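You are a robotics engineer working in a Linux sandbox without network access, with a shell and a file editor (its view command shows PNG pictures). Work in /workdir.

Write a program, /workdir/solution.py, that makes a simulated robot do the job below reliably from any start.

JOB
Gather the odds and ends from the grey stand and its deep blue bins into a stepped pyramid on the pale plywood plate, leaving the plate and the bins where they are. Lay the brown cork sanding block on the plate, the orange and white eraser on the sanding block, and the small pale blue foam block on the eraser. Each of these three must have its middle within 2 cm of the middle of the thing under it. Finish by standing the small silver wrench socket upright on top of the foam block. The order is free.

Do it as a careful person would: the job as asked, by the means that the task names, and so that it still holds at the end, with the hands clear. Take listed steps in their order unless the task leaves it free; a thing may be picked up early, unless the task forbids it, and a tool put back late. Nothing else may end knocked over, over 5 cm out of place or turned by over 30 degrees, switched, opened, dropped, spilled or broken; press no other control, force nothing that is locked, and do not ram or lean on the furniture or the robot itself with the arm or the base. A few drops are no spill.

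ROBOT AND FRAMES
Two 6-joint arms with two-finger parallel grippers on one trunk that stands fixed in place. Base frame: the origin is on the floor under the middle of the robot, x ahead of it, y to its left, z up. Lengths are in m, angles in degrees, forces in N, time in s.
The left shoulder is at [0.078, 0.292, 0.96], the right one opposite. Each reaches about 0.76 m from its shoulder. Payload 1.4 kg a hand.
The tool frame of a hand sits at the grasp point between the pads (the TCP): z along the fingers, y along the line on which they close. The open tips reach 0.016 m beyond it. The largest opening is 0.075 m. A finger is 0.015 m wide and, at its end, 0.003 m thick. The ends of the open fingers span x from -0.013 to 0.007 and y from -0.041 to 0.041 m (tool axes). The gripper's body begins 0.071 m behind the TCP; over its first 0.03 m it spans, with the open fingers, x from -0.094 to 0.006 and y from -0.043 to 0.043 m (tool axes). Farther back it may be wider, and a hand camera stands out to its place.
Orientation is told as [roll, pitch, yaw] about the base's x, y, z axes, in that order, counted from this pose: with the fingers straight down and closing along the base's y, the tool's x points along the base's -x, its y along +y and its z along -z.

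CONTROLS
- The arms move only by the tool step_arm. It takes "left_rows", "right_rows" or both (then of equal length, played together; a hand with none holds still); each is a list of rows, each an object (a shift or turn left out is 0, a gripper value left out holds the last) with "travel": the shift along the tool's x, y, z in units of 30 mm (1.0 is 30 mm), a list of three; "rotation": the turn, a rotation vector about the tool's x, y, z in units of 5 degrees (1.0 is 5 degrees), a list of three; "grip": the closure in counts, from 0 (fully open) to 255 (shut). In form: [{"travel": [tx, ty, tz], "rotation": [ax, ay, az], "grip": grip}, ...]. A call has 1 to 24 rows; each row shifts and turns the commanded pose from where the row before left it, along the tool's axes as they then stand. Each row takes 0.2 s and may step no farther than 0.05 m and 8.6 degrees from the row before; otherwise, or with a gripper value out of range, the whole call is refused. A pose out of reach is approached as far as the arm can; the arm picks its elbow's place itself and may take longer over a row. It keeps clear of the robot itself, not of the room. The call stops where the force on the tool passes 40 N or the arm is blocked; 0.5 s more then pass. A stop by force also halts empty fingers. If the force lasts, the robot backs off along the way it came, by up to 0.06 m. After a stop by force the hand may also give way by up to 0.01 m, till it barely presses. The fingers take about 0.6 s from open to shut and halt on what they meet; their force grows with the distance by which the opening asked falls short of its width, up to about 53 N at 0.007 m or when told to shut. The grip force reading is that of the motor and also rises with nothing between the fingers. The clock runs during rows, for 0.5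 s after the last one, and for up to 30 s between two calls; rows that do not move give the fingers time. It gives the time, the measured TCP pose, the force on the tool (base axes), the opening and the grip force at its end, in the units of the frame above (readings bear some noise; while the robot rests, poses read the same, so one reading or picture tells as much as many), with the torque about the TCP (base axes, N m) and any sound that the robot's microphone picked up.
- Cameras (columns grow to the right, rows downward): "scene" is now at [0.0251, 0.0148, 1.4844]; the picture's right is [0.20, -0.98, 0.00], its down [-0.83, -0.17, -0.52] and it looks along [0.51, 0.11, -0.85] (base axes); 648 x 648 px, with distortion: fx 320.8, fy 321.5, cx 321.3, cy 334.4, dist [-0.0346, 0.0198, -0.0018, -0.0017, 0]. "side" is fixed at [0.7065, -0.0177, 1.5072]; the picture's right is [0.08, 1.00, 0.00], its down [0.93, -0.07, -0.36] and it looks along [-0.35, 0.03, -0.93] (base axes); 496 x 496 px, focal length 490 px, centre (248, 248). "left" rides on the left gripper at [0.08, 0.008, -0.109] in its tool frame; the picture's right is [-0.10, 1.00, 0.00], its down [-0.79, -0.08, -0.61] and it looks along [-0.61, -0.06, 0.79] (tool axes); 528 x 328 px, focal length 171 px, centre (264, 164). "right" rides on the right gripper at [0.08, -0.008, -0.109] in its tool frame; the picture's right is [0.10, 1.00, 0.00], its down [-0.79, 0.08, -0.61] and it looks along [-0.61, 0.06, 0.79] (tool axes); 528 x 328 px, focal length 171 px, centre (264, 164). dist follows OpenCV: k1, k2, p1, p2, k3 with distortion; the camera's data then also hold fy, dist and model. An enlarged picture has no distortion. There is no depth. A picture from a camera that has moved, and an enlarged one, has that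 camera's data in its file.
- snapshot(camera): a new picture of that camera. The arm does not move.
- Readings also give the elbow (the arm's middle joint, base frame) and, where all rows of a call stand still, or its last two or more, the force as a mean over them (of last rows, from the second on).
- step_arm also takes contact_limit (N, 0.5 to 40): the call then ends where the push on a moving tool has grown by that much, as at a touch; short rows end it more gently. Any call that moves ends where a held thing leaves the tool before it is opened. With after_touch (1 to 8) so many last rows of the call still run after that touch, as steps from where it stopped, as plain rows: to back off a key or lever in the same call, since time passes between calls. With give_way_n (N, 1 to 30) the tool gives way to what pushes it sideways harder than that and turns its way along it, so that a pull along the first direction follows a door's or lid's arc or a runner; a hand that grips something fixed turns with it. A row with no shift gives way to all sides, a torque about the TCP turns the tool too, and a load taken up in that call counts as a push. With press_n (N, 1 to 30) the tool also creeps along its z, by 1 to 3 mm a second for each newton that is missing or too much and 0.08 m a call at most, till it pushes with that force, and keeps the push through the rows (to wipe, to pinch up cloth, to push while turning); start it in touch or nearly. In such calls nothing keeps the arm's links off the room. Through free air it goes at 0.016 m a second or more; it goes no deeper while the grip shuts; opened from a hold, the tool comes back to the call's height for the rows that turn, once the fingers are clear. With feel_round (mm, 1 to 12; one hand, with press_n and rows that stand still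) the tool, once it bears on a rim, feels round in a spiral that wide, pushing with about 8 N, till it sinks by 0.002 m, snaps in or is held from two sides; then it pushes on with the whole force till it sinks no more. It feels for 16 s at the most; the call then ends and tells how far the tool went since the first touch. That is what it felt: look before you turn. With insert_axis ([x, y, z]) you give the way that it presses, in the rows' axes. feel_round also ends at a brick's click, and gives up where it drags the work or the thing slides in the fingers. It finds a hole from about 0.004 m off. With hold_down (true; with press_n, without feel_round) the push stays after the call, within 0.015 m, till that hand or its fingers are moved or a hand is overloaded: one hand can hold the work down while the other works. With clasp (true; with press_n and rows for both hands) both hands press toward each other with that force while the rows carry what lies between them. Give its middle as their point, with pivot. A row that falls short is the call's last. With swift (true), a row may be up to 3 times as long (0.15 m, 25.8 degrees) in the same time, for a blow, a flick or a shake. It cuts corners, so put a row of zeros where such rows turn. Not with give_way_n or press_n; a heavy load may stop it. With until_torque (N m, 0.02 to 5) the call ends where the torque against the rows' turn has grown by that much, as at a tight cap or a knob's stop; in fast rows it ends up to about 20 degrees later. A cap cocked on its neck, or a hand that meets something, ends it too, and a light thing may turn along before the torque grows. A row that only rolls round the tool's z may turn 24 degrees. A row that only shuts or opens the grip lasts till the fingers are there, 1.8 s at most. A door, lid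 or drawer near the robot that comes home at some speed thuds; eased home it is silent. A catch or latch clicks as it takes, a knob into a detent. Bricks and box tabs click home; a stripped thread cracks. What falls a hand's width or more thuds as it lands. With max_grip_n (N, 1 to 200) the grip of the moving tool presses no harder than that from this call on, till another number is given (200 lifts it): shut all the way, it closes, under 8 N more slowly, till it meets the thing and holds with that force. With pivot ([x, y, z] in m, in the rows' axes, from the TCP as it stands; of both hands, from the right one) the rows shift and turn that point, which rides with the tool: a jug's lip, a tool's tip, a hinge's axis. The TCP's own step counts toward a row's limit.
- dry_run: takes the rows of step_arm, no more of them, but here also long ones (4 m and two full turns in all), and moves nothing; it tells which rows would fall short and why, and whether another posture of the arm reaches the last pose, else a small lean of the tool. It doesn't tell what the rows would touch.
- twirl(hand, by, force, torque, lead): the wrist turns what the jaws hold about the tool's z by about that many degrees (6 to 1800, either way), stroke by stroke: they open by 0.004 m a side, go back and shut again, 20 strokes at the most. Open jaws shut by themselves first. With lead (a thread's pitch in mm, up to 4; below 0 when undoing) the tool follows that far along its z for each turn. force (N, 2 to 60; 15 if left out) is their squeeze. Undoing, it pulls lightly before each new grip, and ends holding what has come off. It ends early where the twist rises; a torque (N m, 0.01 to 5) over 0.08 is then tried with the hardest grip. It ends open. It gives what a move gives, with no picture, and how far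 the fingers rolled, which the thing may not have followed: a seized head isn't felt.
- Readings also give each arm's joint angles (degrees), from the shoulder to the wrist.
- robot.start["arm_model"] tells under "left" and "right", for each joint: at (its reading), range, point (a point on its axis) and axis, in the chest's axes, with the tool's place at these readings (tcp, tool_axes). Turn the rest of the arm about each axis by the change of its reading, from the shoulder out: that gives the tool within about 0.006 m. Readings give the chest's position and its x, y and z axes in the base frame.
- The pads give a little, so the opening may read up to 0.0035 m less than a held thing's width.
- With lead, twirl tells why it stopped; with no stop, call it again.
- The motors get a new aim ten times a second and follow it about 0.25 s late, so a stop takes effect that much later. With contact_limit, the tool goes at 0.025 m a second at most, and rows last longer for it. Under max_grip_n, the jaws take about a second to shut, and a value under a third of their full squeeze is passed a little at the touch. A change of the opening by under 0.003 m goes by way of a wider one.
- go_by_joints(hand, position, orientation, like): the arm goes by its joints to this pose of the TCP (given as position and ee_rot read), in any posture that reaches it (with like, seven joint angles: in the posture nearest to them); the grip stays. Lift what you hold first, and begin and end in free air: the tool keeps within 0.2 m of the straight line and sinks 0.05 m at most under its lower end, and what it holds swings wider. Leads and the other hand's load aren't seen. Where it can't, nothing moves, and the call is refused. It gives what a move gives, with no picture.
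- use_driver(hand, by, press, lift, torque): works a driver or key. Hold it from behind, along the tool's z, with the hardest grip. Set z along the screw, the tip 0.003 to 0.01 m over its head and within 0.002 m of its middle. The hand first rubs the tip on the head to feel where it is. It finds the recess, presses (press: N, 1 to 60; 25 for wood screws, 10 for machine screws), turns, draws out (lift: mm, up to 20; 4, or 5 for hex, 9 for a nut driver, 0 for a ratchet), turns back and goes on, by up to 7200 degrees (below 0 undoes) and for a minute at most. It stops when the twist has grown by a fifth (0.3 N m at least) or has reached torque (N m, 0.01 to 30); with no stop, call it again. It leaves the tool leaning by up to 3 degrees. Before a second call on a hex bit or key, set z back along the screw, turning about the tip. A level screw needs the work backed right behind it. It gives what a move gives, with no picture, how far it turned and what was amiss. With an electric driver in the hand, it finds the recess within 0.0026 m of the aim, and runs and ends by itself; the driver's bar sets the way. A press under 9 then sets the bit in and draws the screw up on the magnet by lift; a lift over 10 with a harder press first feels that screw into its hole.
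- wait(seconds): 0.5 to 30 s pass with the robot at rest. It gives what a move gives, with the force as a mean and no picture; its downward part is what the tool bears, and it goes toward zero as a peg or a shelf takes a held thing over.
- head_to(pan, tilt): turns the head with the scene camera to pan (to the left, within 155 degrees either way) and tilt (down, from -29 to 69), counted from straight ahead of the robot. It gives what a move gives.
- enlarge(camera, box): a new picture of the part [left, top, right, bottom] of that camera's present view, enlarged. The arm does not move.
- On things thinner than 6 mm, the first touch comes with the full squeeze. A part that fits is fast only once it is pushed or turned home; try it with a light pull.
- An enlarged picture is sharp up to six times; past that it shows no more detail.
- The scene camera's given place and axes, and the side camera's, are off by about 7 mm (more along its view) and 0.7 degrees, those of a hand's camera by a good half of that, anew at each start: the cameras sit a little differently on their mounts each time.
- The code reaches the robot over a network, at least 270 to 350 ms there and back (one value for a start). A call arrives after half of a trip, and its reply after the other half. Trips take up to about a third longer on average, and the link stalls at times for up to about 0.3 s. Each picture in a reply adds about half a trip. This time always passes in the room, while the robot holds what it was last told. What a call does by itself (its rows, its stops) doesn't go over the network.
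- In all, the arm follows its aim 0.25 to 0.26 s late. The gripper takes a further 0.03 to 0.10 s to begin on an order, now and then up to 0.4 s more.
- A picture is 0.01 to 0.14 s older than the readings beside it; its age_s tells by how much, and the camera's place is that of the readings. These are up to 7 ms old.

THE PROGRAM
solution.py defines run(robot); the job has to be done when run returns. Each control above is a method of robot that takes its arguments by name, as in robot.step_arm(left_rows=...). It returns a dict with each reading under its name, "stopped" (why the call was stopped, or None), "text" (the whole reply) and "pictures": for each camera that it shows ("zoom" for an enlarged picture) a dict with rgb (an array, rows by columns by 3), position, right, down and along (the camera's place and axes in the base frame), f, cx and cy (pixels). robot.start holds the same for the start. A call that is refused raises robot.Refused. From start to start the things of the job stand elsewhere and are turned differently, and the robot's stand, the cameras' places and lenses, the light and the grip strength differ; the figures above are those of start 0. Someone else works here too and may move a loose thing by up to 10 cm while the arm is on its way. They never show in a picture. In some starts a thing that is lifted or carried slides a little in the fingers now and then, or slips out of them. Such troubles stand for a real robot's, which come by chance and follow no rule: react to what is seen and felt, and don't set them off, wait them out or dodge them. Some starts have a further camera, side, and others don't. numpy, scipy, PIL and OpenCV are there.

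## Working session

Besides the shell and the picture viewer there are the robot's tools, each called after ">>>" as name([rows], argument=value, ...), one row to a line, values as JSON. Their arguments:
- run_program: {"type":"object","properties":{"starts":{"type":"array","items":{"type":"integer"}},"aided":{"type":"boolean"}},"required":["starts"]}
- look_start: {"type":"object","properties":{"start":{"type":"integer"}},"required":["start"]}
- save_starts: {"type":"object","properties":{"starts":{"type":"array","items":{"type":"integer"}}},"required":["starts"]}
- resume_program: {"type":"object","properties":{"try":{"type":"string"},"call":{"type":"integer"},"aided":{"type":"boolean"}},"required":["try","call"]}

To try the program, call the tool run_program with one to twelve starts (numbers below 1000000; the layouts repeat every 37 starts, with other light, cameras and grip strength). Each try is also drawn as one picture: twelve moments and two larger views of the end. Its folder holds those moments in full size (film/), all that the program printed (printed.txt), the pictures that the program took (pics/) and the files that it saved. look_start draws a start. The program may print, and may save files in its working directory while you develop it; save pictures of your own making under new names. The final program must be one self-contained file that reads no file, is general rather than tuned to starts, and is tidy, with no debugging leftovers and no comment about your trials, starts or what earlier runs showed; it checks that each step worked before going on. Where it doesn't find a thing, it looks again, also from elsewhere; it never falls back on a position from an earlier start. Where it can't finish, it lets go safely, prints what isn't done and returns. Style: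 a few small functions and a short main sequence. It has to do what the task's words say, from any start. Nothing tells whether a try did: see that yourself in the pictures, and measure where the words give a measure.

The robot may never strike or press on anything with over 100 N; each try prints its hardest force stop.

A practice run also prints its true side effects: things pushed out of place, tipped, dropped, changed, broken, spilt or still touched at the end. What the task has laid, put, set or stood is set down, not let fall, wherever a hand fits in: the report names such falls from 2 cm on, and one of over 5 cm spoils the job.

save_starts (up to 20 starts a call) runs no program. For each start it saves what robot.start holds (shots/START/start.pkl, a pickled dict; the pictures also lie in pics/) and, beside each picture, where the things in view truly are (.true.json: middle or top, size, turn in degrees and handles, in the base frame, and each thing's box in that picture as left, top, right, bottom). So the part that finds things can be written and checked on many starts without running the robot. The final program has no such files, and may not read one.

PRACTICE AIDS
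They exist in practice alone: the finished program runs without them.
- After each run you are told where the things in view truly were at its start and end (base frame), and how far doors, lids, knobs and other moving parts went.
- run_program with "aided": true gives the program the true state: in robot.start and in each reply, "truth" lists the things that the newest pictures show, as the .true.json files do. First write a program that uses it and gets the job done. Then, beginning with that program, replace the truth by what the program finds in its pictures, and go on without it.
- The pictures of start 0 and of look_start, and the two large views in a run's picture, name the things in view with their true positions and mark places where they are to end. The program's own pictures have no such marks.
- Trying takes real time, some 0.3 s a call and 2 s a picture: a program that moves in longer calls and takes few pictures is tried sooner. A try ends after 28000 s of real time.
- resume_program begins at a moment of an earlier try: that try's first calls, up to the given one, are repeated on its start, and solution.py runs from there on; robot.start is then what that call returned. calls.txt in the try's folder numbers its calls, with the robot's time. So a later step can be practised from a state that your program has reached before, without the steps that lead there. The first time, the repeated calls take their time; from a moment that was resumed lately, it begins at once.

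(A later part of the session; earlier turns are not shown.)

```bash
cd /workdir && cat src/c_arm.py
```

```text
# ---------------------------------------------------------------- arms and cameras

class Linkage:
    """Kinematics of one arm in degrees: a yaw, three pitches, a yaw and a roll."""
    AXES = (2, 1, 1, 1, 2, 0)
    LEAST_BEND = 7.0

    def __init__(self, start, hand):
        model, joints = start["arm_model"][hand], [0, 1, 3, 4, 5, 6]
        points, axes, ranges, at = (np.array(model[key])[joints] for key in ("point", "axis", "range", "at"))
        chest = pose_of(start["chest position"], np.transpose(start["chest axes"]))
        points, axes = apply(chest, points), unit(axes @ chest[:3, :3].T)
        tool = chest @ pose_of(model["tcp"], np.transpose(model["tool_axes"]))
        wrist = points[4] + axes[4] * ((points[5] - points[4]) @ axes[4])
        self.base = np.r_[points[0, :2], points[1, 2]]
        self.links = np.r_[0, length(np.diff([self.base, *points[1:4], wrist], axis=0)), 0]
        self.to_tool = pose_of(axes=about(1, 90)) @ pose_of((tool[:3, 3] - wrist) @ tool[:3, :3])
        angles = self.angles(tool)
        signs = np.sign((self.motions(angles)[3:].T * axes).sum(1))
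        self.limits = np.sort(angles[:, None] + signs[:, None] * (ranges - at[:, None]), 1)
        self.limits[2, 0] = max(self.limits[2, 0], self.LEAST_BEND)

    def frames(self, angles):
        steps = [pose_of((link, 0, 0), about(axis, angles[..., k]))
                 for k, (link, axis) in enumerate(zip(self.links, self.AXES))]
        return list(itertools.accumulate([pose_of(self.base)] + steps, np.matmul))[1:]

    def pose(self, angles):
        return self.frames(angles)[-1] @ self.to_tool

    def motions(self, angles):
        """The tool's twist for one degree of each joint, as columns."""
        frames, tool = self.frames(angles), self.pose(angles)[:3, 3]
        axes = np.array([frame[:3, axis] for frame, axis in zip(frames, self.AXES)])
        return np.radians(np.hstack([np.cross(axes, [tool - frame[:3, 3] for frame in frames]), axes])).T

    def angles(self, pose):
        """Joint angles for tool poses; the elbow comes out straight where one is out of reach."""
        _, offset, upper, fore, short, _ = self.links
        wrist = pose @ np.linalg.inv(self.to_tool)
        x, y, z = (wrist[..., k, 3] - self.base[k] for k in range(3))
        yaw = np.arctan2(y, x)
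        local = about(2, -np.degrees(yaw)) @ wrist[..., :3, :3]
        pitch = np.pi / 2 - np.arctan2(local[..., 0, 0], -local[..., 2, 0])
        out, down = np.hypot(x, y) - offset - short * np.cos(pitch), -z - short * np.sin(pitch)
        bend = np.arccos(np.clip((out ** 2 + down ** 2 - upper ** 2 - fore ** 2) / (2 * upper * fore), -1, 1))
        shoulder = np.arctan2(down, out) - np.arctan2(fore * np.sin(bend), upper + fore * np.cos(bend))
        return np.degrees(np.stack([yaw, shoulder, bend, pitch - shoulder - bend,
                                    np.arcsin(np.clip(local[..., 1, 0], -1, 1)),
                                    np.arctan2(-local[..., 1, 2], local[..., 1, 1])], -1))

    def margin(self, angles):
        """Degrees to the nearest limit. The wrist must also stay ahead of the trunk or above it."""
        wrist = self.frames(angles)[3][..., :3, 3] - TRUNK[1]
        return np.minimum(300 * np.maximum(wrist[..., 0] - 0.049, wrist[..., 2]),
                          np.minimum(angles - self.limits[:, 0], self.limits[:, 1] - angles).min(-1))


class Unknown:
    """Six numbers that the pictures reveal bit by bit."""

    def __init__(self):
        self.value = np.zeros(6)

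    def correct(self, change):
        self.value = self.value + change


class Belief:
    """Kalman filter over the things' poses and the robot's errors, six numbers to a part."""

    def __init__(self):
        self.slots, self.covariance = {}, np.zeros((0, 0))

    def loosen(self, part, covariance, keep=1.0):
        """Adds doubt about a part, after keeping only so much of its former error."""
        if part not in self.slots:
            self.slots[part] = slice(len(self.covariance), len(self.covariance) + 6)
            self.covariance = np.pad(self.covariance, (0, 6))
        slot = self.slots[part]
        self.covariance[slot] *= keep
        self.covariance[:, slot] *= keep
        self.covariance[slot, slot] += covariance

    def matrix(self, links):
        matrix = np.zeros((6, len(self.covariance)))
        for part, link in links.items():
            matrix[:, self.slots[part]] = link
        return matrix

    def doubt(self, links):
        """Covariance of a twist that depends on the parts through the matrices in `links`."""
        return self.matrix(links) @ self.covariance @ self.matrix(links).T

    def update(self, links, prior, found):
        shared = self.covariance @ self.matrix(links).T
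        change = shared @ np.linalg.solve(prior, found.twist)
        gain = found.information @ np.linalg.inv(np.eye(6) + prior @ found.information)
        self.covariance = self.covariance - shared @ (gain + gain.T) @ shared.T / 2
        for part, slot in self.slots.items():
            part.correct(change[slot])


def enlarged(robot, camera, pose, points):
    """An enlarged picture of the part of a camera's view that holds these points."""
    picture = robot.start["pictures"][camera]
    pixels, (rows, columns) = View(picture, pose).pixels(points), picture["rgb"].shape[:2]
    half = int(np.clip(np.ptp(pixels, axis=0).max() / 2, rows / 12, rows // 2))
    x, y = np.clip((pixels.min(0) + pixels.max(0)) / 2, half, (columns - half, rows - half)).astype(int).tolist()
    return robot.enlarge(camera=camera, box=[x - half, y - half, x + half, y + half])["pictures"]["zoom"]


class Head:
    """The head camera."""

    def __init__(self, robot, belief):
        self.robot, self.error, self.white = robot, Unknown(), None
        belief.loosen(self.error, spread(0.007, 0.009, 0.6, 0.6))

    def camera(self):
        return nudged(camera_pose(self.robot.start["pictures"]["scene"]), self.error.value)

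    def camera_errors(self):
        return {self.error: np.eye(6)}

    def close_up(self, points):
        view = View(enlarged(self.robot, "scene", self.camera(), points), self.camera())
        self.white = view.balance(points.mean(0), self.white)
        return view


class Arm:
    """One arm: where it truly is, and how to get it to a true pose in spite of its friction."""
    FRICTION = np.array([0.23, 0.85, 0.4, 0.3, 0.27, 0.27])  # degrees that a joint stops short
    STRETCH = np.array([0, -0.5, 1, -0.5, 0, 0])  # a motion that a nearly straight arm reads poorly
    DRIFT = spread(0.0025, 0.0025, 0.5, 0.5)  # the part of its error that changes with posture

    def __init__(self, robot, hand, belief):
        self.robot, self.hand, self.belief = robot, hand, belief
        self.side = 1 if hand == "left" else -1
        self.linkage = Linkage(robot.start, hand)
        self.offsets, self.drift = Unknown(), Unknown()
        self.read(robot.start)
        self.aim = self.angles
        self.ways, self.friction, self.sag = np.zeros(6), self.FRICTION, np.zeros(6)
        self.held, self.white, self.mount_known, self.snags = None, None, False, []
        picture = robot.start["pictures"][hand]
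        self.mount = np.linalg.inv(self.linkage.pose(self.angles)) @ camera_pose(picture)
        self.view(picture, WORK_AREA.mean(0))
        self.forget_errors()

    def forget_errors(self):
        """The joints' offsets tilt the hand by degrees but shift the fingertips only a little."""
        places = pose_of(grid((0.35, 0.55), [0.15 * self.side], [0.65]), FINGERS_DOWN)
        shifts = np.vstack([self.linkage.motions(angles)[:3] for angles in self.linkage.angles(places)])
        information = np.diag(np.array([1.0, 2.0, 3.0, 4.0, 2.0, 2.0]) ** -2) + shifts.T @ shifts / 0.009 ** 2
        for part, covariance in ((self.offsets, np.linalg.inv(information)), (self.drift, self.DRIFT)):
            part.value = np.zeros(6)
            self.belief.loosen(part, covariance, keep=0.0)

    def read(self, reply):
        axes = Rotation.from_euler("xyz", reply[self.hand + "_ee_rot"], degrees=True).as_matrix() @ FINGERS_DOWN
        self.angles = self.linkage.angles(pose_of(reply[self.hand + "_position"], axes))
        self.opening = reply[self.hand + "_grip_width"]

    def pose_at(self, angles):
        """The tool's true pose at these joint readings."""
        return nudged(self.linkage.pose(angles + self.offsets.value), self.drift.value)

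    def angles_for(self, pose):
        return self.linkage.angles(nudged(pose, -self.drift.value)) - self.offsets.value

    def margin(self, pose):
        """Degrees between the joints and their limits at true poses; negative out of reach."""
        angles = self.angles_for(pose)
        return np.minimum(self.linkage.margin(angles), angles[..., 2] + self.offsets.value[2] - Linkage.LEAST_BEND)

    def pose(self):
        return self.pose_at(self.angles)

    def camera(self):
        return self.pose() @ self.mount

    def camera_errors(self):
        to_camera = lever(self.pose()[:3, :3] @ self.mount[:3, 3])
        return {self.offsets: to_camera @ self.linkage.motions(self.angles + self.offsets.value), self.drift: to_camera}

    def view(self, picture, spot):
        """The hand camera's picture in the tool frame. The open fingers tell how the camera sits."""
        view = View(picture, self.camera())
        self.white = view.balance(spot, self.white)
        view.pose, fingers = self.mount, Fingers(self.opening, pose_of())
        if not self.mount_known and self.opening > WIDEST - 0.002 and view.focal < 250:
            link = -lever(-view.eye)
            found = fit(view, fingers, [], link @ spread(0.0035, 0.0035, 0.4, 0.4) @ link.T)
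            self.mount_known = found.strength > 0.55
            if self.mount_known:
                view.pose = self.mount = nudged(self.mount, np.linalg.solve(link, found.twist))
        for finger in fingers.corners:
            view.mask(finger[:, :4].reshape(-1, 3))
            view.mask(finger[:, 3:].reshape(-1, 3))
        view.mask(grid((-0.094, 0.007), (-0.05, 0.05), (-0.058, -0.16)))
        return view

    def close_up(self, points):
        view = self.view(enlarged(self.robot, self.hand, self.camera(), points), points.mean(0))
        self.hide_load(view)
        return view

    def hide_load(self, view):
        """Masks the held thing in a view in the tool frame, and takes that view into the base frame."""
        if self.held:
            view.mask(apply(self.held.pose, grid(*[(-1, 1)] * 3) * self.held.half))
        view.pose = self.camera()

    def step(self, rows, **options):
        """Plays rows. Gives why the robot stopped early, if it did."""
        for first in range(0, len(rows), 24):
            before = self.angles
            reply = self.robot.step_arm(**{self.hand + "_rows": rows[first:first + 24]}, **options)
            self.read(reply)
            keep = np.exp(-np.abs(self.angles - before).max() / 50)
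            self.drift.value *= keep
            self.belief.loosen(self.drift, (1 - keep ** 2) * self.DRIFT, keep)
            if reply["stopped"] or "out of reach" in reply["text"]:
                self.aim = self.angles + self.sag
                return reply["stopped"] or "out of reach"
        return None

    def rows_along(self, aims, pace):
        """Rows that take the command through these joint angles at `pace` metres a row."""
        poses = self.linkage.pose(aims)
        twists = twist_between(poses[:-1], poses[1:])
        effort = np.r_[0, np.maximum(length(twists[:, :3]) / pace, length(twists[:, 3:]) / 0.125).cumsum()]
        marks = np.linspace(0, effort[-1], int(effort[-1]) + 2)
        poses = self.linkage.pose(np.stack([np.interp(marks, effort, joint) for joint in aims.T], 1))
        return [{"travel": (step[:3, 3] / 0.03).tolist(), "rotation": np.degrees(turn_vector(step[:3, :3]) / 5).tolist()}
                for step in np.linalg.inv(poses[:-1]) @ poses[1:]]

    def follow(self, path, pace=0.03, free=True):
        """Moves through joint readings. Each joint is led by its friction, learnt in free air."""
        aims = [self.aim]
        for before, angles in zip([self.angles, *path], path):
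            self.ways = np.clip(self.ways + (angles - before) / 0.08, -1, 1)
            aims.append(np.clip(angles + self.ways * self.friction + self.sag, *(self.linkage.limits + (-3, 0)).T))
        self.aim = aims[-1]
        stopped = self.step(self.rows_along(np.array(aims), pace) + [{}])
        goal = self.pose_at(path[-1])
        if stopped or (free and length((goal - self.pose())[:3, 3]) > 0.02):
            self.snags += [goal] * (not self.held or self.grips_load())
            raise Trouble(f"the {self.hand} arm stopped: {stopped or 'held up'}")
        miss = path[-1] - self.angles
        miss -= ramp(self.angles[2], 35, 15) * miss[2] * self.STRETCH
        if free and np.abs(miss).max() < 2.5:
            self.sag = self.sag + 0.5 * miss
            self.friction = np.clip(self.friction + 0.2 * miss * self.ways, 0.3 * self.FRICTION, 1.6 * self.FRICTION)

    def move(self, goal, pace=0.015, free=True):
        """Straight to a true pose."""
        path = straight(self.pose(), goal)
        if self.margin(path[-1]) < -2:
            raise Trouble(f"the {self.hand} arm cannot reach there")
        self.follow(self.angles_for(path[1:]), pace, free)

    def settle(self, goal, tolerance, free=True):
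        """Corrects until the tool is within `tolerance` of the goal sideways, twice that in height."""
        for _ in range(4):
            if length((self.pose() - goal)[:3, 3] * (1, 1, 0.5)) < tolerance:
                break
            self.move(goal, free=free)

    def dread(self, poses):
        """Cost of poses that are like those which the hand has failed to get to."""
        cost = np.zeros(poses.shape[:-2])
        for snag in self.snags:
            apart = length((poses - snag)[..., :2, 3]) / 0.04, length(length((poses - snag)[..., :3, :3])) / 0.5
            cost += 2.5 * np.exp(-np.hypot(*apart) ** 2)
        return cost

    def grips_load(self):
        return -0.006 < self.opening - 2 * self.held.extent(np.array([0, 1, 0])) < 0.007

    def grip(self, opening, force=200):
        stopped = self.step([{"grip": round(255 * (1 - opening / WIDEST))}, {}], max_grip_n=force)
        if stopped:
            raise Trouble(f"the {self.hand} fingers stopped: {stopped}")
```

```bash
cd /workdir && cat src/d_cell.py
```

```text
# ---------------------------------------------------------------- seeing the work

SIDES = np.array([np.eye(3), about(0, 180), about(0, 90), about(0, -90), about(1, 90), about(1, -90)])
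RESTS = {"bin": [0], "plate": [0], "block": [0, 2], "eraser": [0, 2], "foam": [0, 2, 4], "socket": [0, 2]}
RESTING = spread(0.02, 0.0003, 0.2, 8.0)  # doubt about a thing just found lying flat


def rests_on(thing, support):
    return abs(thing.foot - support.top) < 0.004 and support.covers(thing.middle)


class Cell:
    """The robot and what it knows of the things on the stand."""

    def __init__(self, robot):
        self.robot, self.belief = robot, Belief()
        self.head = Head(robot, self.belief)
        self.arms = [Arm(robot, hand, self.belief) for hand in ("left", "right")]
        self.things, self.bins, self.stand, self.lost_at = {}, [], None, []
        self.untouched = True

    def others(self, thing=None):
        return [other for other in [*self.things.values(), *self.bins] if other is not thing]

    def boxes(self, but=None, grow=0.0):
        return [box for other in [*self.others(), self.stand] if other not in (but, None) for box in other.boxes(grow)]

    def bounds(self):
        """Boxes for what hems the work in."""
        return placed(pose_of(), [BELOW, TRUNK]) + (placed(self.stand.pose, [RACK, WALL]) if self.stand else [])

    def enter(self, thing, covariance):
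        self.belief.loosen(thing, covariance, keep=0.0)
        if thing.kind == "bin":
            self.bins.append(thing)
        else:
            self.things[thing.kind] = thing

    def forget(self, thing):
        if thing.kind == "bin":
            self.bins.remove(thing)
        else:
            self.things.pop(thing.kind, None)

    def lose(self, thing):
        """Forgets a thing and notes where to look for it first."""
        self.forget(thing)
        spot = thing.middle
        for other in self.bins:
            if other.covers(thing.middle):
                self.belief.loosen(other, spread(0.006, 0.0003, 0.2, 2.0))
                spot = other.middle
        if all(length((spot - other)[:2]) > 0.06 for other in self.lost_at):
            self.lost_at.append(spot)

    def load_on(self, thing):
        return [other for other in self.things.values() if rests_on(other, thing)]

    def doubt_stack(self):
        """Allows for the things on the plate having been nudged."""
        for thing in self.others(self.things.get("plate")):
            if thing.kind != "bin" and thing.foot > STAND_TOP + 0.008:
                self.belief.loosen(thing, spread(0.004, 0.0002, 0.1, 4.0))

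    def ground(self, kind, points):
        """The height of what a thing of this kind would lie on at these points."""
        height = np.full(points.shape[:-1], STAND_TOP)
        below = [] if kind == "bin" else self.bins + [self.things[k] for k in STACK[:STACK.index(kind)] if k in self.things]
        for other in below:
            top = STAND_TOP + BIN_FLOOR if other.kind == "bin" else other.top
            height = np.where(other.covers(points), np.maximum(height, top), height)
        return height


def is_good(found, least=1.0):
    return found.contrast > 0.3 * least and found.strength > 0.3 * least


def observe(cell, source, view, thing, least=1.0):
    """Looks for a thing where it is believed to be and learns from it. Tells if it was there."""
    view.pose = source.camera()
    links = {part: -lever(thing.middle - view.eye) @ link for part, link in source.camera_errors().items()}
    links[thing] = np.eye(6)
    prior = cell.belief.doubt(links) + spread(0.0007, 0.0007, 0.3, 0.4)
    found = fit(view, thing, cell.boxes(thing, 0.001), prior)
    if not is_good(found, least) or found.twist @ np.linalg.solve(prior, found.twist) > 40:
        return False
    cell.belief.update(links, prior, found)
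    view.pose = source.camera()
    return True


def share_in_view(cell, view, thing):
    """How much of the thing's own colour, and of its surroundings, the picture should show."""
    return min(in_view(view, points, cell.boxes(thing, 0.001)).mean() for points in thing.marks(view.eye, thing.pose, 0.001))


def likely_spots(cell, view, model, area):
    """Places in an area for the thing's middle at which the picture has its colour."""
    spacing = np.clip(0.2 * np.median(model.half), 0.002, 0.008)
    spots = grid(*(np.arange(low, high, spacing) for low, high in area.T), [0])
    spots[:, 2] = cell.ground(model.kind, spots) + model.extent(UP)
    if model.kind == "socket":
        return socket_spots(cell, view, model, spots)
    near = cv2.dilate(np.nan_to_num(view.likeness(model.colour)[..., 0]), np.ones((9, 9)))
    return spots[sample(near, view.pixels(spots)) > 0.5]


def socket_spots(cell, view, model, spots):
    """The free spots that stand out from a ring round them, but for those in a bin that is none of ours."""
    lift, radii, share = (model.half[2], (0.013, 0.02), 0.74) if model.colour == "hole" else (0.0, (0.034, 0.03), 0.6)

    def ring(colour, radius, count):
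        offsets = radius * about(2, np.arange(count) * 360 / count)[:, :, 0] + lift * UP
        return sample(view.likeness(colour), view.pixels(spots[:, None] + offsets))[..., 0]

    for radius, count in zip(radii, (4, 12)):
        spots = spots[(ring(model.colour, 0, 1) - ring(model.colour, radius, count) > 0.25).mean(1) > share]
    if not len(spots):
        return spots
    foreign = np.nan_to_num(ring("bin", 0.02, 12)).mean(1) > 0.4
    for other in cell.bins:
        foreign &= ~other.covers(spots, 0.05)
    free = distance_to(cell.boxes(), np.float32(spots + 0.003 * UP)) > 0.006
    return spots[free & ~foreign & ~hidden_by(cell.boxes(), view.eye, spots + lift * UP)]


def candidates(cell, view, kind, area, rest):
    """The poses within an area, resting on the side `rest`, that best match the picture's colours."""
    model = make_thing(kind, pose_of(axes=rest))
    spots = likely_spots(cell, view, model, area)
    if not len(spots):
        return []
    yaws = [0] if model.colour == "hole" else np.arange(0, 360 if kind == "eraser" else 180, 15)
    scores, centre = [], spots.mean(0)
    for yaw in yaws:
        marks = model.marks(view.eye, pose_of(centre, about(2, yaw) @ rest), 1.5 / view.scale(centre))
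        marks = [points[::len(points) // 36 + 1] - centre for points in marks]
        scores.append(view.contrast(model.colour, *(view.pixels(spots[:, None] + points) for points in marks)))
    best, poses = np.max(scores, 0), []
    for _ in range(6):
        index = np.argmax(best)
        if best[index] > 0.25:
            poses.append(pose_of(spots[index], about(2, yaws[np.argmax(scores, 0)[index]]) @ rest))
        best[length(spots - spots[index]) < min(model.half[1] + 0.005, 0.04)] = 0
    turns = {"bin": (0, 180), "glint": range(0, 180, 30)}.get(model.colour, [0])
    return [pose_of(pose[:3, 3], about(2, yaw) @ pose[:3, :3]) for pose in poses for yaw in turns]


def search(cell, view, kind, area):
    """What in an area may be a thing of this kind, the best first."""
    finds, rests = [], [0] if cell.untouched else RESTS[kind]
    for pose in [pose for rest in SIDES[rests] for pose in candidates(cell, view, kind, area, rest)]:
        thing = make_thing(kind, pose)
        for _ in range(2):
            found = fit(view, thing, cell.boxes(cell.things.get(kind), 0.001), spread(0.006, 0.003, 0.5, 8.0))
            thing.correct(found.twist * (1, 1, 0, 0, 0, 1))
        thing.pose[2, 3] += cell.ground(kind, thing.middle) - thing.foot
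        taken = kind == "bin" and any(other.covers(thing.middle, 0.06) for other in cell.bins)
        if is_good(found) and not taken:
            finds.append((min(found.contrast, 1.0) + 2 * found.strength + 0.06 * abs(pose[2, 2]), thing))
    return [thing for _, thing in sorted(finds, key=lambda find: -find[0])]


def locate(cell, source, view, kind, area):
    """Finds a thing in a picture and takes it into the belief. Tells if it was found."""
    view.pose = source.camera()
    finds = search(cell, view, kind, area)
    for _ in range(3):
        if finds:
            best, spot = finds[:1], finds[0].middle
            finds = [other for other in finds if length(other.middle - spot) > 0.02]
            if max(SIZES[kind]) < 0.08:
                view = source.close_up(corners(around(spot, 0.06)))
                best = search(cell, view, kind, around(spot, 0.025))[:1]
            for thing in best:
                cell.enter(thing, RESTING)
                if observe(cell, source, view, thing, 1.45 if thing.colour == "hole" else 1.3):
                    return True
                cell.forget(thing)
    return False


def locate_stand(cell, view):
    """The bins stand in a row along the stand, which tells where to look for its corner."""
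    cell.stand = Stand(cell.bins)
    cell.belief.loosen(cell.stand, spread(0.035, 0.0003, 0.1, 2.0))
    observe(cell, cell.head, view, cell.stand, 0.7)


def corners(area):
    return grid(*area.T, [STAND_TOP])


def around(point, reach):
    return point[:2] + np.array([[-reach], [reach]])


def refit_held(arm, view):
    """Finds how the held thing now sits between the fingers."""
    for slide, skew in ((0.0015, 0.015), (0.006, 0.015), (0.006, 0.12)):
        prior = np.diag(np.array([slide, 0.0005, slide, skew, 25 * slide, skew]) ** 2)
        found = fit(view, arm.held, [], prior)
        if is_good(found, 1.3) and found.twist @ np.linalg.solve(prior, found.twist) < 12:
            arm.held.correct(found.twist)
            return


def is_amiss(cell, source, view, thing):
    """Whether a thing that was not made out is truly gone from its place, or only half hidden."""
    share = share_in_view(cell, view, thing)
    if share > 0.6:
        cell.belief.loosen(thing, spread(0.008, 0.001, 1.0, 8.0))
        return not observe(cell, source, view, thing, 1.2)
    return share > 0.3 and colour_fit(view, thing, cell.boxes(thing, 0.001), spread(0.002, 0.002, 0.5, 2.0))[1] < 0.25


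def look(cell, arm, wanted=None):
    """Takes a hand camera picture and learns from all it shows. The wanted thing must not be amiss."""
    picture = cell.robot.snapshot(camera=arm.hand)["pictures"][arm.hand]
    view = arm.view(picture, cell.things["plate"].middle if "plate" in cell.things else WORK_AREA.mean(0))
    if arm.held:
        refit_held(arm, view)
    arm.hide_load(view)
    unseen = []
    for thing in sorted(cell.others(), key=lambda other: (other is not wanted, other.kind == "bin", length(other.middle - view.eye))):
        if view.scale(thing.middle) > 400 and share_in_view(cell, view, thing) > 0.25:
            if not observe(cell, arm, view, thing, 1.0 if thing is wanted else 1.3) and thing.kind != "bin":
                unseen.append(thing)
    if wanted in unseen and is_amiss(cell, arm, view, wanted):
        for thing in sorted(unseen, key=lambda other: -other.top):
            if thing is wanted or (not cell.load_on(thing) and is_amiss(cell, arm, view, thing)):
                cell.lose(thing)
        raise Trouble(f"the {wanted.kind} is not where it was")
    return view
```

```bash
cd /workdir && cat src/e_plan.py
```

```text
# ---------------------------------------------------------------- planning

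Grip = namedtuple("Grip", "pose contact forward width cost")
Plan = namedtuple("Plan", "cost arm opening grasp release")  # the tool in the thing's frame; the thing at its goal
NO_PLAN = Plan(np.inf, None, None, None, None)
GRIP_FORCE = {"block": 50, "eraser": 25, "foam": 20, "socket": 30}


def points_along(*path):
    return np.vstack([np.linspace(a, b, int(length(np.subtract(b, a)) / 0.005) + 2) for a, b in zip(path, path[1:])])


@functools.lru_cache(maxsize=32)
def finger_points(opening):
    """Points on the long inner edges of the fingers, which sweep in as they close."""
    return np.vstack([points_along(*edge[1:]) for finger in Fingers(opening, pose_of()).corners for edge in finger[::2]])


@functools.lru_cache(maxsize=32)
def hand_points(arm, opening):
    """Points on the edges of fingers, body, motor and camera in the tool frame."""
    parts = [arm.mount[:3, 3] + (0.007, 0, -0.017) + 0.012 * grid(*[(-1, 0, 1)] * 3) @ arm.mount[:3, :3].T,
             points_along((-0.014, 0, -0.121), (0.08, 0, -0.121)), points_along((-0.09, 0, -0.09), (-0.09, 0, -0.125))]
    for (inner, back, tip, front), side in zip(Fingers(opening, pose_of()).corners, (1, -1)):
        parts += [points_along(*back), points_along(*front), points_along(back[4], front[4]),
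                  points_along(inner[0], tip[0]), inner[1:2], tip[1:2],
                  points_along(back[5] * (1, 0, 1), back[5]), points_along(front[5] * (1, 0, 1), front[5]),
                  points_along((-0.094, side * 0.043, -0.095), (0.006, side * 0.043, -0.095)),
                  points_along((-0.044, side * 0.031, -0.095), (-0.044, side * 0.031, -0.2))]
    return np.vstack(parts)


def obstacles(cell, but=None):
    return cell.boxes(but) + cell.bounds()


def yaw_of(axes):
    """The heading of the x axis or, if that stands steeply, of the y axis."""
    return np.degrees(np.arctan2(*axes[1::-1, 0 if abs(axes[2, 0]) < 0.7 else 1]))


def crowding(poses, points, boxes):
    """Cost of coming near boxes: the fingertips need 3 mm, the rest of the hand 14 mm."""
    wanted = np.float32(np.interp(-points[:, 2], (-0.012, 0.045), (0.003, 0.014)))
    room = (distance_to(boxes, np.float32(apply(poses, points))) / wanted).reshape(len(poses), -1).min(1)
    return np.where(room > 0.1, 10 * (1 - np.minimum(room, 1)) ** 2, np.inf)


def strain(arm, poses):
    """Cost of working near the arm's limits, at these poses and on the way down to them."""
    cost, steep = np.full(poses.shape[:-2], np.inf), poses[..., 2, 2] < -0.45
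    margin = np.minimum(arm.margin(poses[steep]), arm.margin(raised(poses[steep], 0.13)) + 3)
    swing = length(poses[steep][:, :3, 1] - arm.pose()[:3, 1])
    cost[steep] = np.where(margin > 0, 2 * ramp(margin, 16, 0) ** 2 + 0.15 * swing + arm.dread(poses[steep]), np.inf)
    return cost


def grip_places(thing, reach):
    """How far from its middle a thing of this half length may be gripped, and the costs."""
    play = reach - 0.011
    shifts = np.linspace(-play, play, 2 * int(play / 0.0095) + 1) if play > 0.0095 else [0.0]
    end = {0.006 - reach: 1.2} if thing.kind in ("eraser", "foam") else {}
    return {**{shift: (shift / 0.035) ** 2 for shift in shifts}, **end}


def grips_on(thing):
    """Ways to hold a thing squarely as it lies."""
    upright = thing.kind == "socket" and abs(thing.pose[2, 2]) > 0.7
    for heading in about(2, np.arange(0, 360, 15) if upright else yaw_of(thing.pose) + np.arange(0, 360, 90)):
        forward, width = heading[:, 0], 2 * thing.extent(heading[:, 1])
        places = grip_places(thing, thing.extent(forward)) if width < WIDEST - 0.008 else {}
        for pitch, (shift, cost) in itertools.product(range(-44, 57, 4), places.items()):
            axes, slope = heading @ about(1, -pitch) @ FINGERS_DOWN, np.radians(pitch)
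            sunk = (grip_depth(thing) - 0.008 * abs(np.sin(slope))) / 2
            contact = np.r_[(thing.middle + shift * forward)[:2], thing.top - sunk]
            pad = np.array([-0.003, 0, 0.016]) - np.array([0.1, 0, 1]) * sunk / np.cos(slope)
            yield Grip(pose_of(contact - axes @ pad, axes), contact, forward, width, cost + (pitch / (25 if upright else 45)) ** 2)


def grip_depth(thing):
    return 0.65 * (thing.top - thing.foot) + 0.001


def leaning_grasps(thing, grip, opening):
    """The grip rolled, turned or made shallower, as beside a wall; the closing fingers square the thing."""
    roll, yaw, lift = grid(np.arange(-18, 19, 3), (-24, -16, -8, -4, 0, 4, 8, 16, 24), (0, 0.005)).T
    slant, depth = np.abs(np.sin(np.radians(roll))) / 2, grip_depth(thing)
    lift += np.maximum(0, opening * slant - (thing.top - thing.foot - depth - 0.001))
    bite = depth - lift - grip.width * slant
    leans = about(2, yaw) @ turn(np.radians(roll)[:, None] * grip.forward)
    poses = pose_of(grip.contact + lift[:, None] * UP, leans) @ pose_of(-grip.contact) @ grip.pose
    costs = (roll / 10) ** 2 + (yaw / 13) ** 2 + 100 * lift + 4 * ramp(bite, 0.007, 0.003) ** 2
    return poses[bite > 0.003], costs[bite > 0.003]


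def openings_for(width):
    """How far the fingers may open round a thing, and the cost of leaving it little room."""
    return {min(WIDEST, width + 2 * play): cost for play, cost in ((0.0045, 1.0), (0.007, 0.4), (0.015, 0.0))}


class Goal:
    """Where a thing is to be set down: in the middle of another thing, or at a spot on the stand."""

    def __init__(self, support=None, spot=None):
        self.support, self.spot = support, spot

    @property
    def level(self):
        return self.support.top if self.support else STAND_TOP

    def pose(self, kind, axes):
        """The thing's pose there for axes relative to the support."""
        axes = about(2, yaw_of(self.support.pose) if self.support else 0) @ axes
        foot = np.r_[(self.support.middle if self.support else self.spot)[:2], self.level]
        return pose_of(foot + np.multiply.outer(np.abs(axes[..., 2, :]) @ SIZES[kind] / 2, UP), axes)

    def turns(self, kind):
        """The ways in which the thing may lie there, and their costs: flat and in line is best."""
        sides, yaws = SIDES[:2] if self.support else SIDES, np.arange(0, 360, 15)
        askew = np.abs(np.sin(np.radians(yaws))) * (0.0 if kind == "socket" or not self.support else 0.8)
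        costs = askew[:, None] + np.array([0.0, 2.0, 6.0, 6.0, 6.0, 6.0])[:len(sides)]
        return (about(2, yaws)[:, None] @ sides).reshape(-1, 3, 3), costs.ravel()


def cheapest(poses, costs, *shapes):
    """Cost and index of the best pose, counting the worst crowding of the shapes, each (points, boxes)."""
    best, order = (np.inf, 0), np.argsort(costs)
    for batch in np.split(order, (8, 32, 96)):
        batch = batch[costs[batch] < best[0]]
        if len(batch):
            best = min(best, *zip(costs[batch] + np.max([crowding(poses[batch], *shape) for shape in shapes], 0), batch))
    return best


def releasing(kind, goal, axes, holds):
    """Tool poses that set a thing down with the tool at `holds` in its frame, and its fall if the tips stick out."""
    poses = goal.pose(kind, axes) @ holds
    tips = apply(poses, grid(FINGER[0, 1:3], (-0.02, 0.02), FINGER[:1, 0]))
    falls = np.maximum(goal.level + 0.002 - tips[..., 2].min(-1), 0)
    return raised(poses, falls[..., None]), falls


def release_options(arm, kind, goal, holds):
    """Tool poses for all the ways in which the thing may lie at the goal, and their costs."""
    axes, costs = goal.turns(kind)
    poses, falls = releasing(kind, goal, axes, holds[..., None, :, :])
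    return poses, costs + strain(arm, poses) + np.where(falls < 0.015, 600 * falls, np.inf)


class Planner:
    """Finds how one of these arms can take a thing, as it now lies, to a goal in one grip."""

    def __init__(self, cell, thing, arms):
        self.thing, self.arms, self.grips = thing, arms, list(grips_on(thing))
        self.to_thing = np.linalg.inv(thing.pose)
        self.holds = self.to_thing @ np.array([grip.pose for grip in self.grips])
        self.everything, self.others = obstacles(cell), obstacles(cell, thing)
        self.grasps = {}

    def grasp(self, arm, k, opening):
        """Cost and pose of the best way to get the fingers round the thing for a grip."""
        if (arm, k, opening) not in self.grasps:
            poses, costs = leaning_grasps(self.thing, self.grips[k], opening)
            cost, index = cheapest(poses, costs + strain(arm, poses), (hand_points(arm, opening), self.everything),
                                   (finger_points(self.grips[k].width), self.others))
            self.grasps[arm, k, opening] = cost, self.to_thing @ poses[index]
        return self.grasps[arm, k, opening]

    def easiest(self, limit):
        """The least cost of gripping the thing at all, if that is under the limit."""
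        for arm, (k, grip) in itertools.product(self.arms, sorted(enumerate(self.grips), key=lambda item: item[1].cost)):
            for opening, tight in openings_for(grip.width).items():
                if grip.cost + tight < limit:
                    limit = min(limit, grip.cost + tight + self.grasp(arm, k, opening)[0])
        return limit

    def plan(self, goal):
        best, options = NO_PLAN, []
        for arm in self.arms:
            releases, costs = release_options(arm, self.thing.kind, goal, self.holds)
            options += [(grip.cost + tight + costs[k], arm, k, opening, releases[k])
                        for k, grip in enumerate(self.grips) for opening, tight in openings_for(grip.width).items()]
        for costs, arm, k, opening, releases in sorted(options, key=lambda option: option[0].min()):
            if costs.min() >= best.cost:
                break
            cost, grasp = self.grasp(arm, k, opening)
            if cost + costs.min() < best.cost:
                cost, index = cheapest(releases, cost + costs, (hand_points(arm, opening), self.others),
                                       (finger_points(self.grips[k].width), self.others))
                if cost < best.cost:
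                    best = Plan(cost, arm, opening, grasp, goal.pose(self.thing.kind, goal.turns(self.thing.kind)[0][index]))
        return best


def free_spots(cell, thing, near):
    """Goals on clear parts of the stand, those near a point first."""
    spots = apply(cell.stand.pose, grid(*(np.arange(-reach, reach, 0.01) for reach in cell.stand.half[:2] - 0.07), [0]))
    spots[:, 2] = STAND_TOP
    spots = spots[distance_to(cell.boxes(thing, 0.02), np.float32(spots)) > thing.half.max()]
    spots = spots[cell.ground("plate", spots) == STAND_TOP]
    for _ in range(8):
        if len(spots):
            spot = spots[np.argmin(length(spots - near))]
            spots = spots[length(spots - spot) > 0.06]
            yield Goal(spot=spot)


def plan_route(cell, planner, goal):
    """The first leg of the best way to the goal: straight there or, to grip anew, by way of the stand."""
    thing, plan = planner.thing, planner.plan(goal) if goal else NO_PLAN
    cost, route = plan.cost, (plan, goal)
    for stop in free_spots(cell, thing, cell.things["plate"].middle) if cost > 4.5 else ():
        first = planner.plan(stop)
        if first.cost + 1.5 < cost:
            with supposing(thing, first.release):
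                total = first.cost + 1.5 + (Planner(cell, thing, cell.arms).plan(goal).cost if goal else 0.0)
            if total < cost:
                cost, route = total, (first, stop)
    return route


@contextlib.contextmanager
def supposing(thing, pose):
    lying, thing.pose = thing.pose, pose
    yield
    thing.pose = lying


def room_round(cell, thing, pose):
    """How far the thing at this pose is from the others, and from the walls of the bin that it is in."""
    points = np.float32(apply(pose, grid((-1, 1), (-1, 1), (-1, 1)) * thing.half))
    rooms = [distance_to(cell.boxes(thing), points)]
    for other in cell.bins:
        outside = distance_to([(other.pose, other.half + UP)], points)
        rooms.append(-outside - BIN_WALL if other.covers(thing.middle) else outside)
    return np.min(rooms)


def pushes_on(cell, thing):
    """Straight pushes with a fingertip that does not slide: its start, its end, and where the thing ends."""
    inertia = (np.sum(thing.half ** 2) - thing.extent(UP) ** 2) / 3.5
    least = min(0.003, room_round(cell, thing, thing.pose) - 0.002)
    for yaw, along, slant in grid(yaw_of(thing.pose) + np.arange(0, 360, 90), np.linspace(-0.8, 0.8, 5), (-35, -18, 0, 18, 35)):
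        (inward, sideways, _), step = about(2, yaw).T, 0.005 * about(2, yaw + slant)[:, 0]
        point = thing.middle - inward * thing.extent(inward) + along * sideways * thing.extent(sideways)
        pose, start = thing.pose, point - 0.012 * inward
        for count in range(1, 15):
            offset = point - pose[:3, 3]
            spin = np.degrees(np.cross(offset, step)[2] / (inertia + offset @ offset))
            pose, point, slant = pose_of(point + step, about(2, spin)) @ pose_of(-point) @ pose, point + step, slant - spin
            if abs(slant) > 45 or room_round(cell, thing, pose) < max(least, 0.001):
                break
            if count >= 5 and count % 3 == 2:
                yield start, point - 1.2 * step, pose


def awkwardness(cell, thing, pose):
    """A rough cost for gripping the thing at this pose: how near it is to others, how askew in a bin."""
    askew = sum(np.sin(2 * np.radians(yaw_of(pose) - yaw_of(other.pose))) ** 2 for other in cell.bins if other.covers(pose[:3, 3]))
    return 6 * ramp(room_round(cell, thing, pose), 0.04, 0.0) ** 2 + 2 * askew


def pushing_poses(cell, thing, arm, start, end):
    """Cost and tool poses, from start to end, of the best way to lead the shut fingertips along a push."""
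    yaw, pitch, roll = grid(np.arange(0, 360, 15), np.arange(-36, 49, 12), np.arange(-30, 31, 6)).T
    axes = about(2, yaw + yaw_of(cell.bins[0].pose)) @ about(0, roll) @ about(1, -pitch) @ FINGERS_DOWN
    height = thing.foot + 0.003 + np.abs(axes[:, 2, :2]) @ (0.0075, 0.004)
    tips = np.linspace(start, end, 3) * (1, 1, 0) + height[:, None, None] * UP
    poses = pose_of(tips - (axes @ (-0.0025, 0, 0.016))[:, None], axes[:, None])
    costs, points = (pitch / 45) ** 2 + (roll / 30) ** 2 + strain(arm, poses).max(1), hand_points(arm, 0.0)
    usable = np.isfinite(costs)
    if usable.any():
        costs[usable] += crowding(poses[usable, 0], points, thing.boxes())
    cost, index = cheapest(poses, costs, (points, obstacles(cell, thing)))
    return cost, poses[index]


def plan_push(cell, thing, limit):
    """An arm and its poses in the thing's frame for a push after which a grip costs less than the limit."""
    pushes = sorted(((awkwardness(cell, thing, push[2]) + 10 * length(push[1] - push[0]), *push)
                     for push in pushes_on(cell, thing)), key=lambda push: push[0])
    best, tried = None, []
    for rough, start, end, pose in pushes[:200]:
        if len(tried) > 8 or rough > limit:
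            break
        if any(length(twist_between(pose, other) * (1, 1, 0, 0, 0, 0.03)) < 0.018 for other in tried):
            continue
        cost, poses, arm = min(((*pushing_poses(cell, thing, arm, start, end), arm) for arm in cell.arms), key=lambda way: way[0])
        if cost / 2 < limit:
            tried.append(pose)
            with supposing(thing, pose):
                total = cost / 2 + Planner(cell, thing, cell.arms).easiest(limit - cost / 2)
            if total < limit - 0.01:
                best, limit = (arm, np.linalg.inv(thing.pose) @ poses), total
    return best
```

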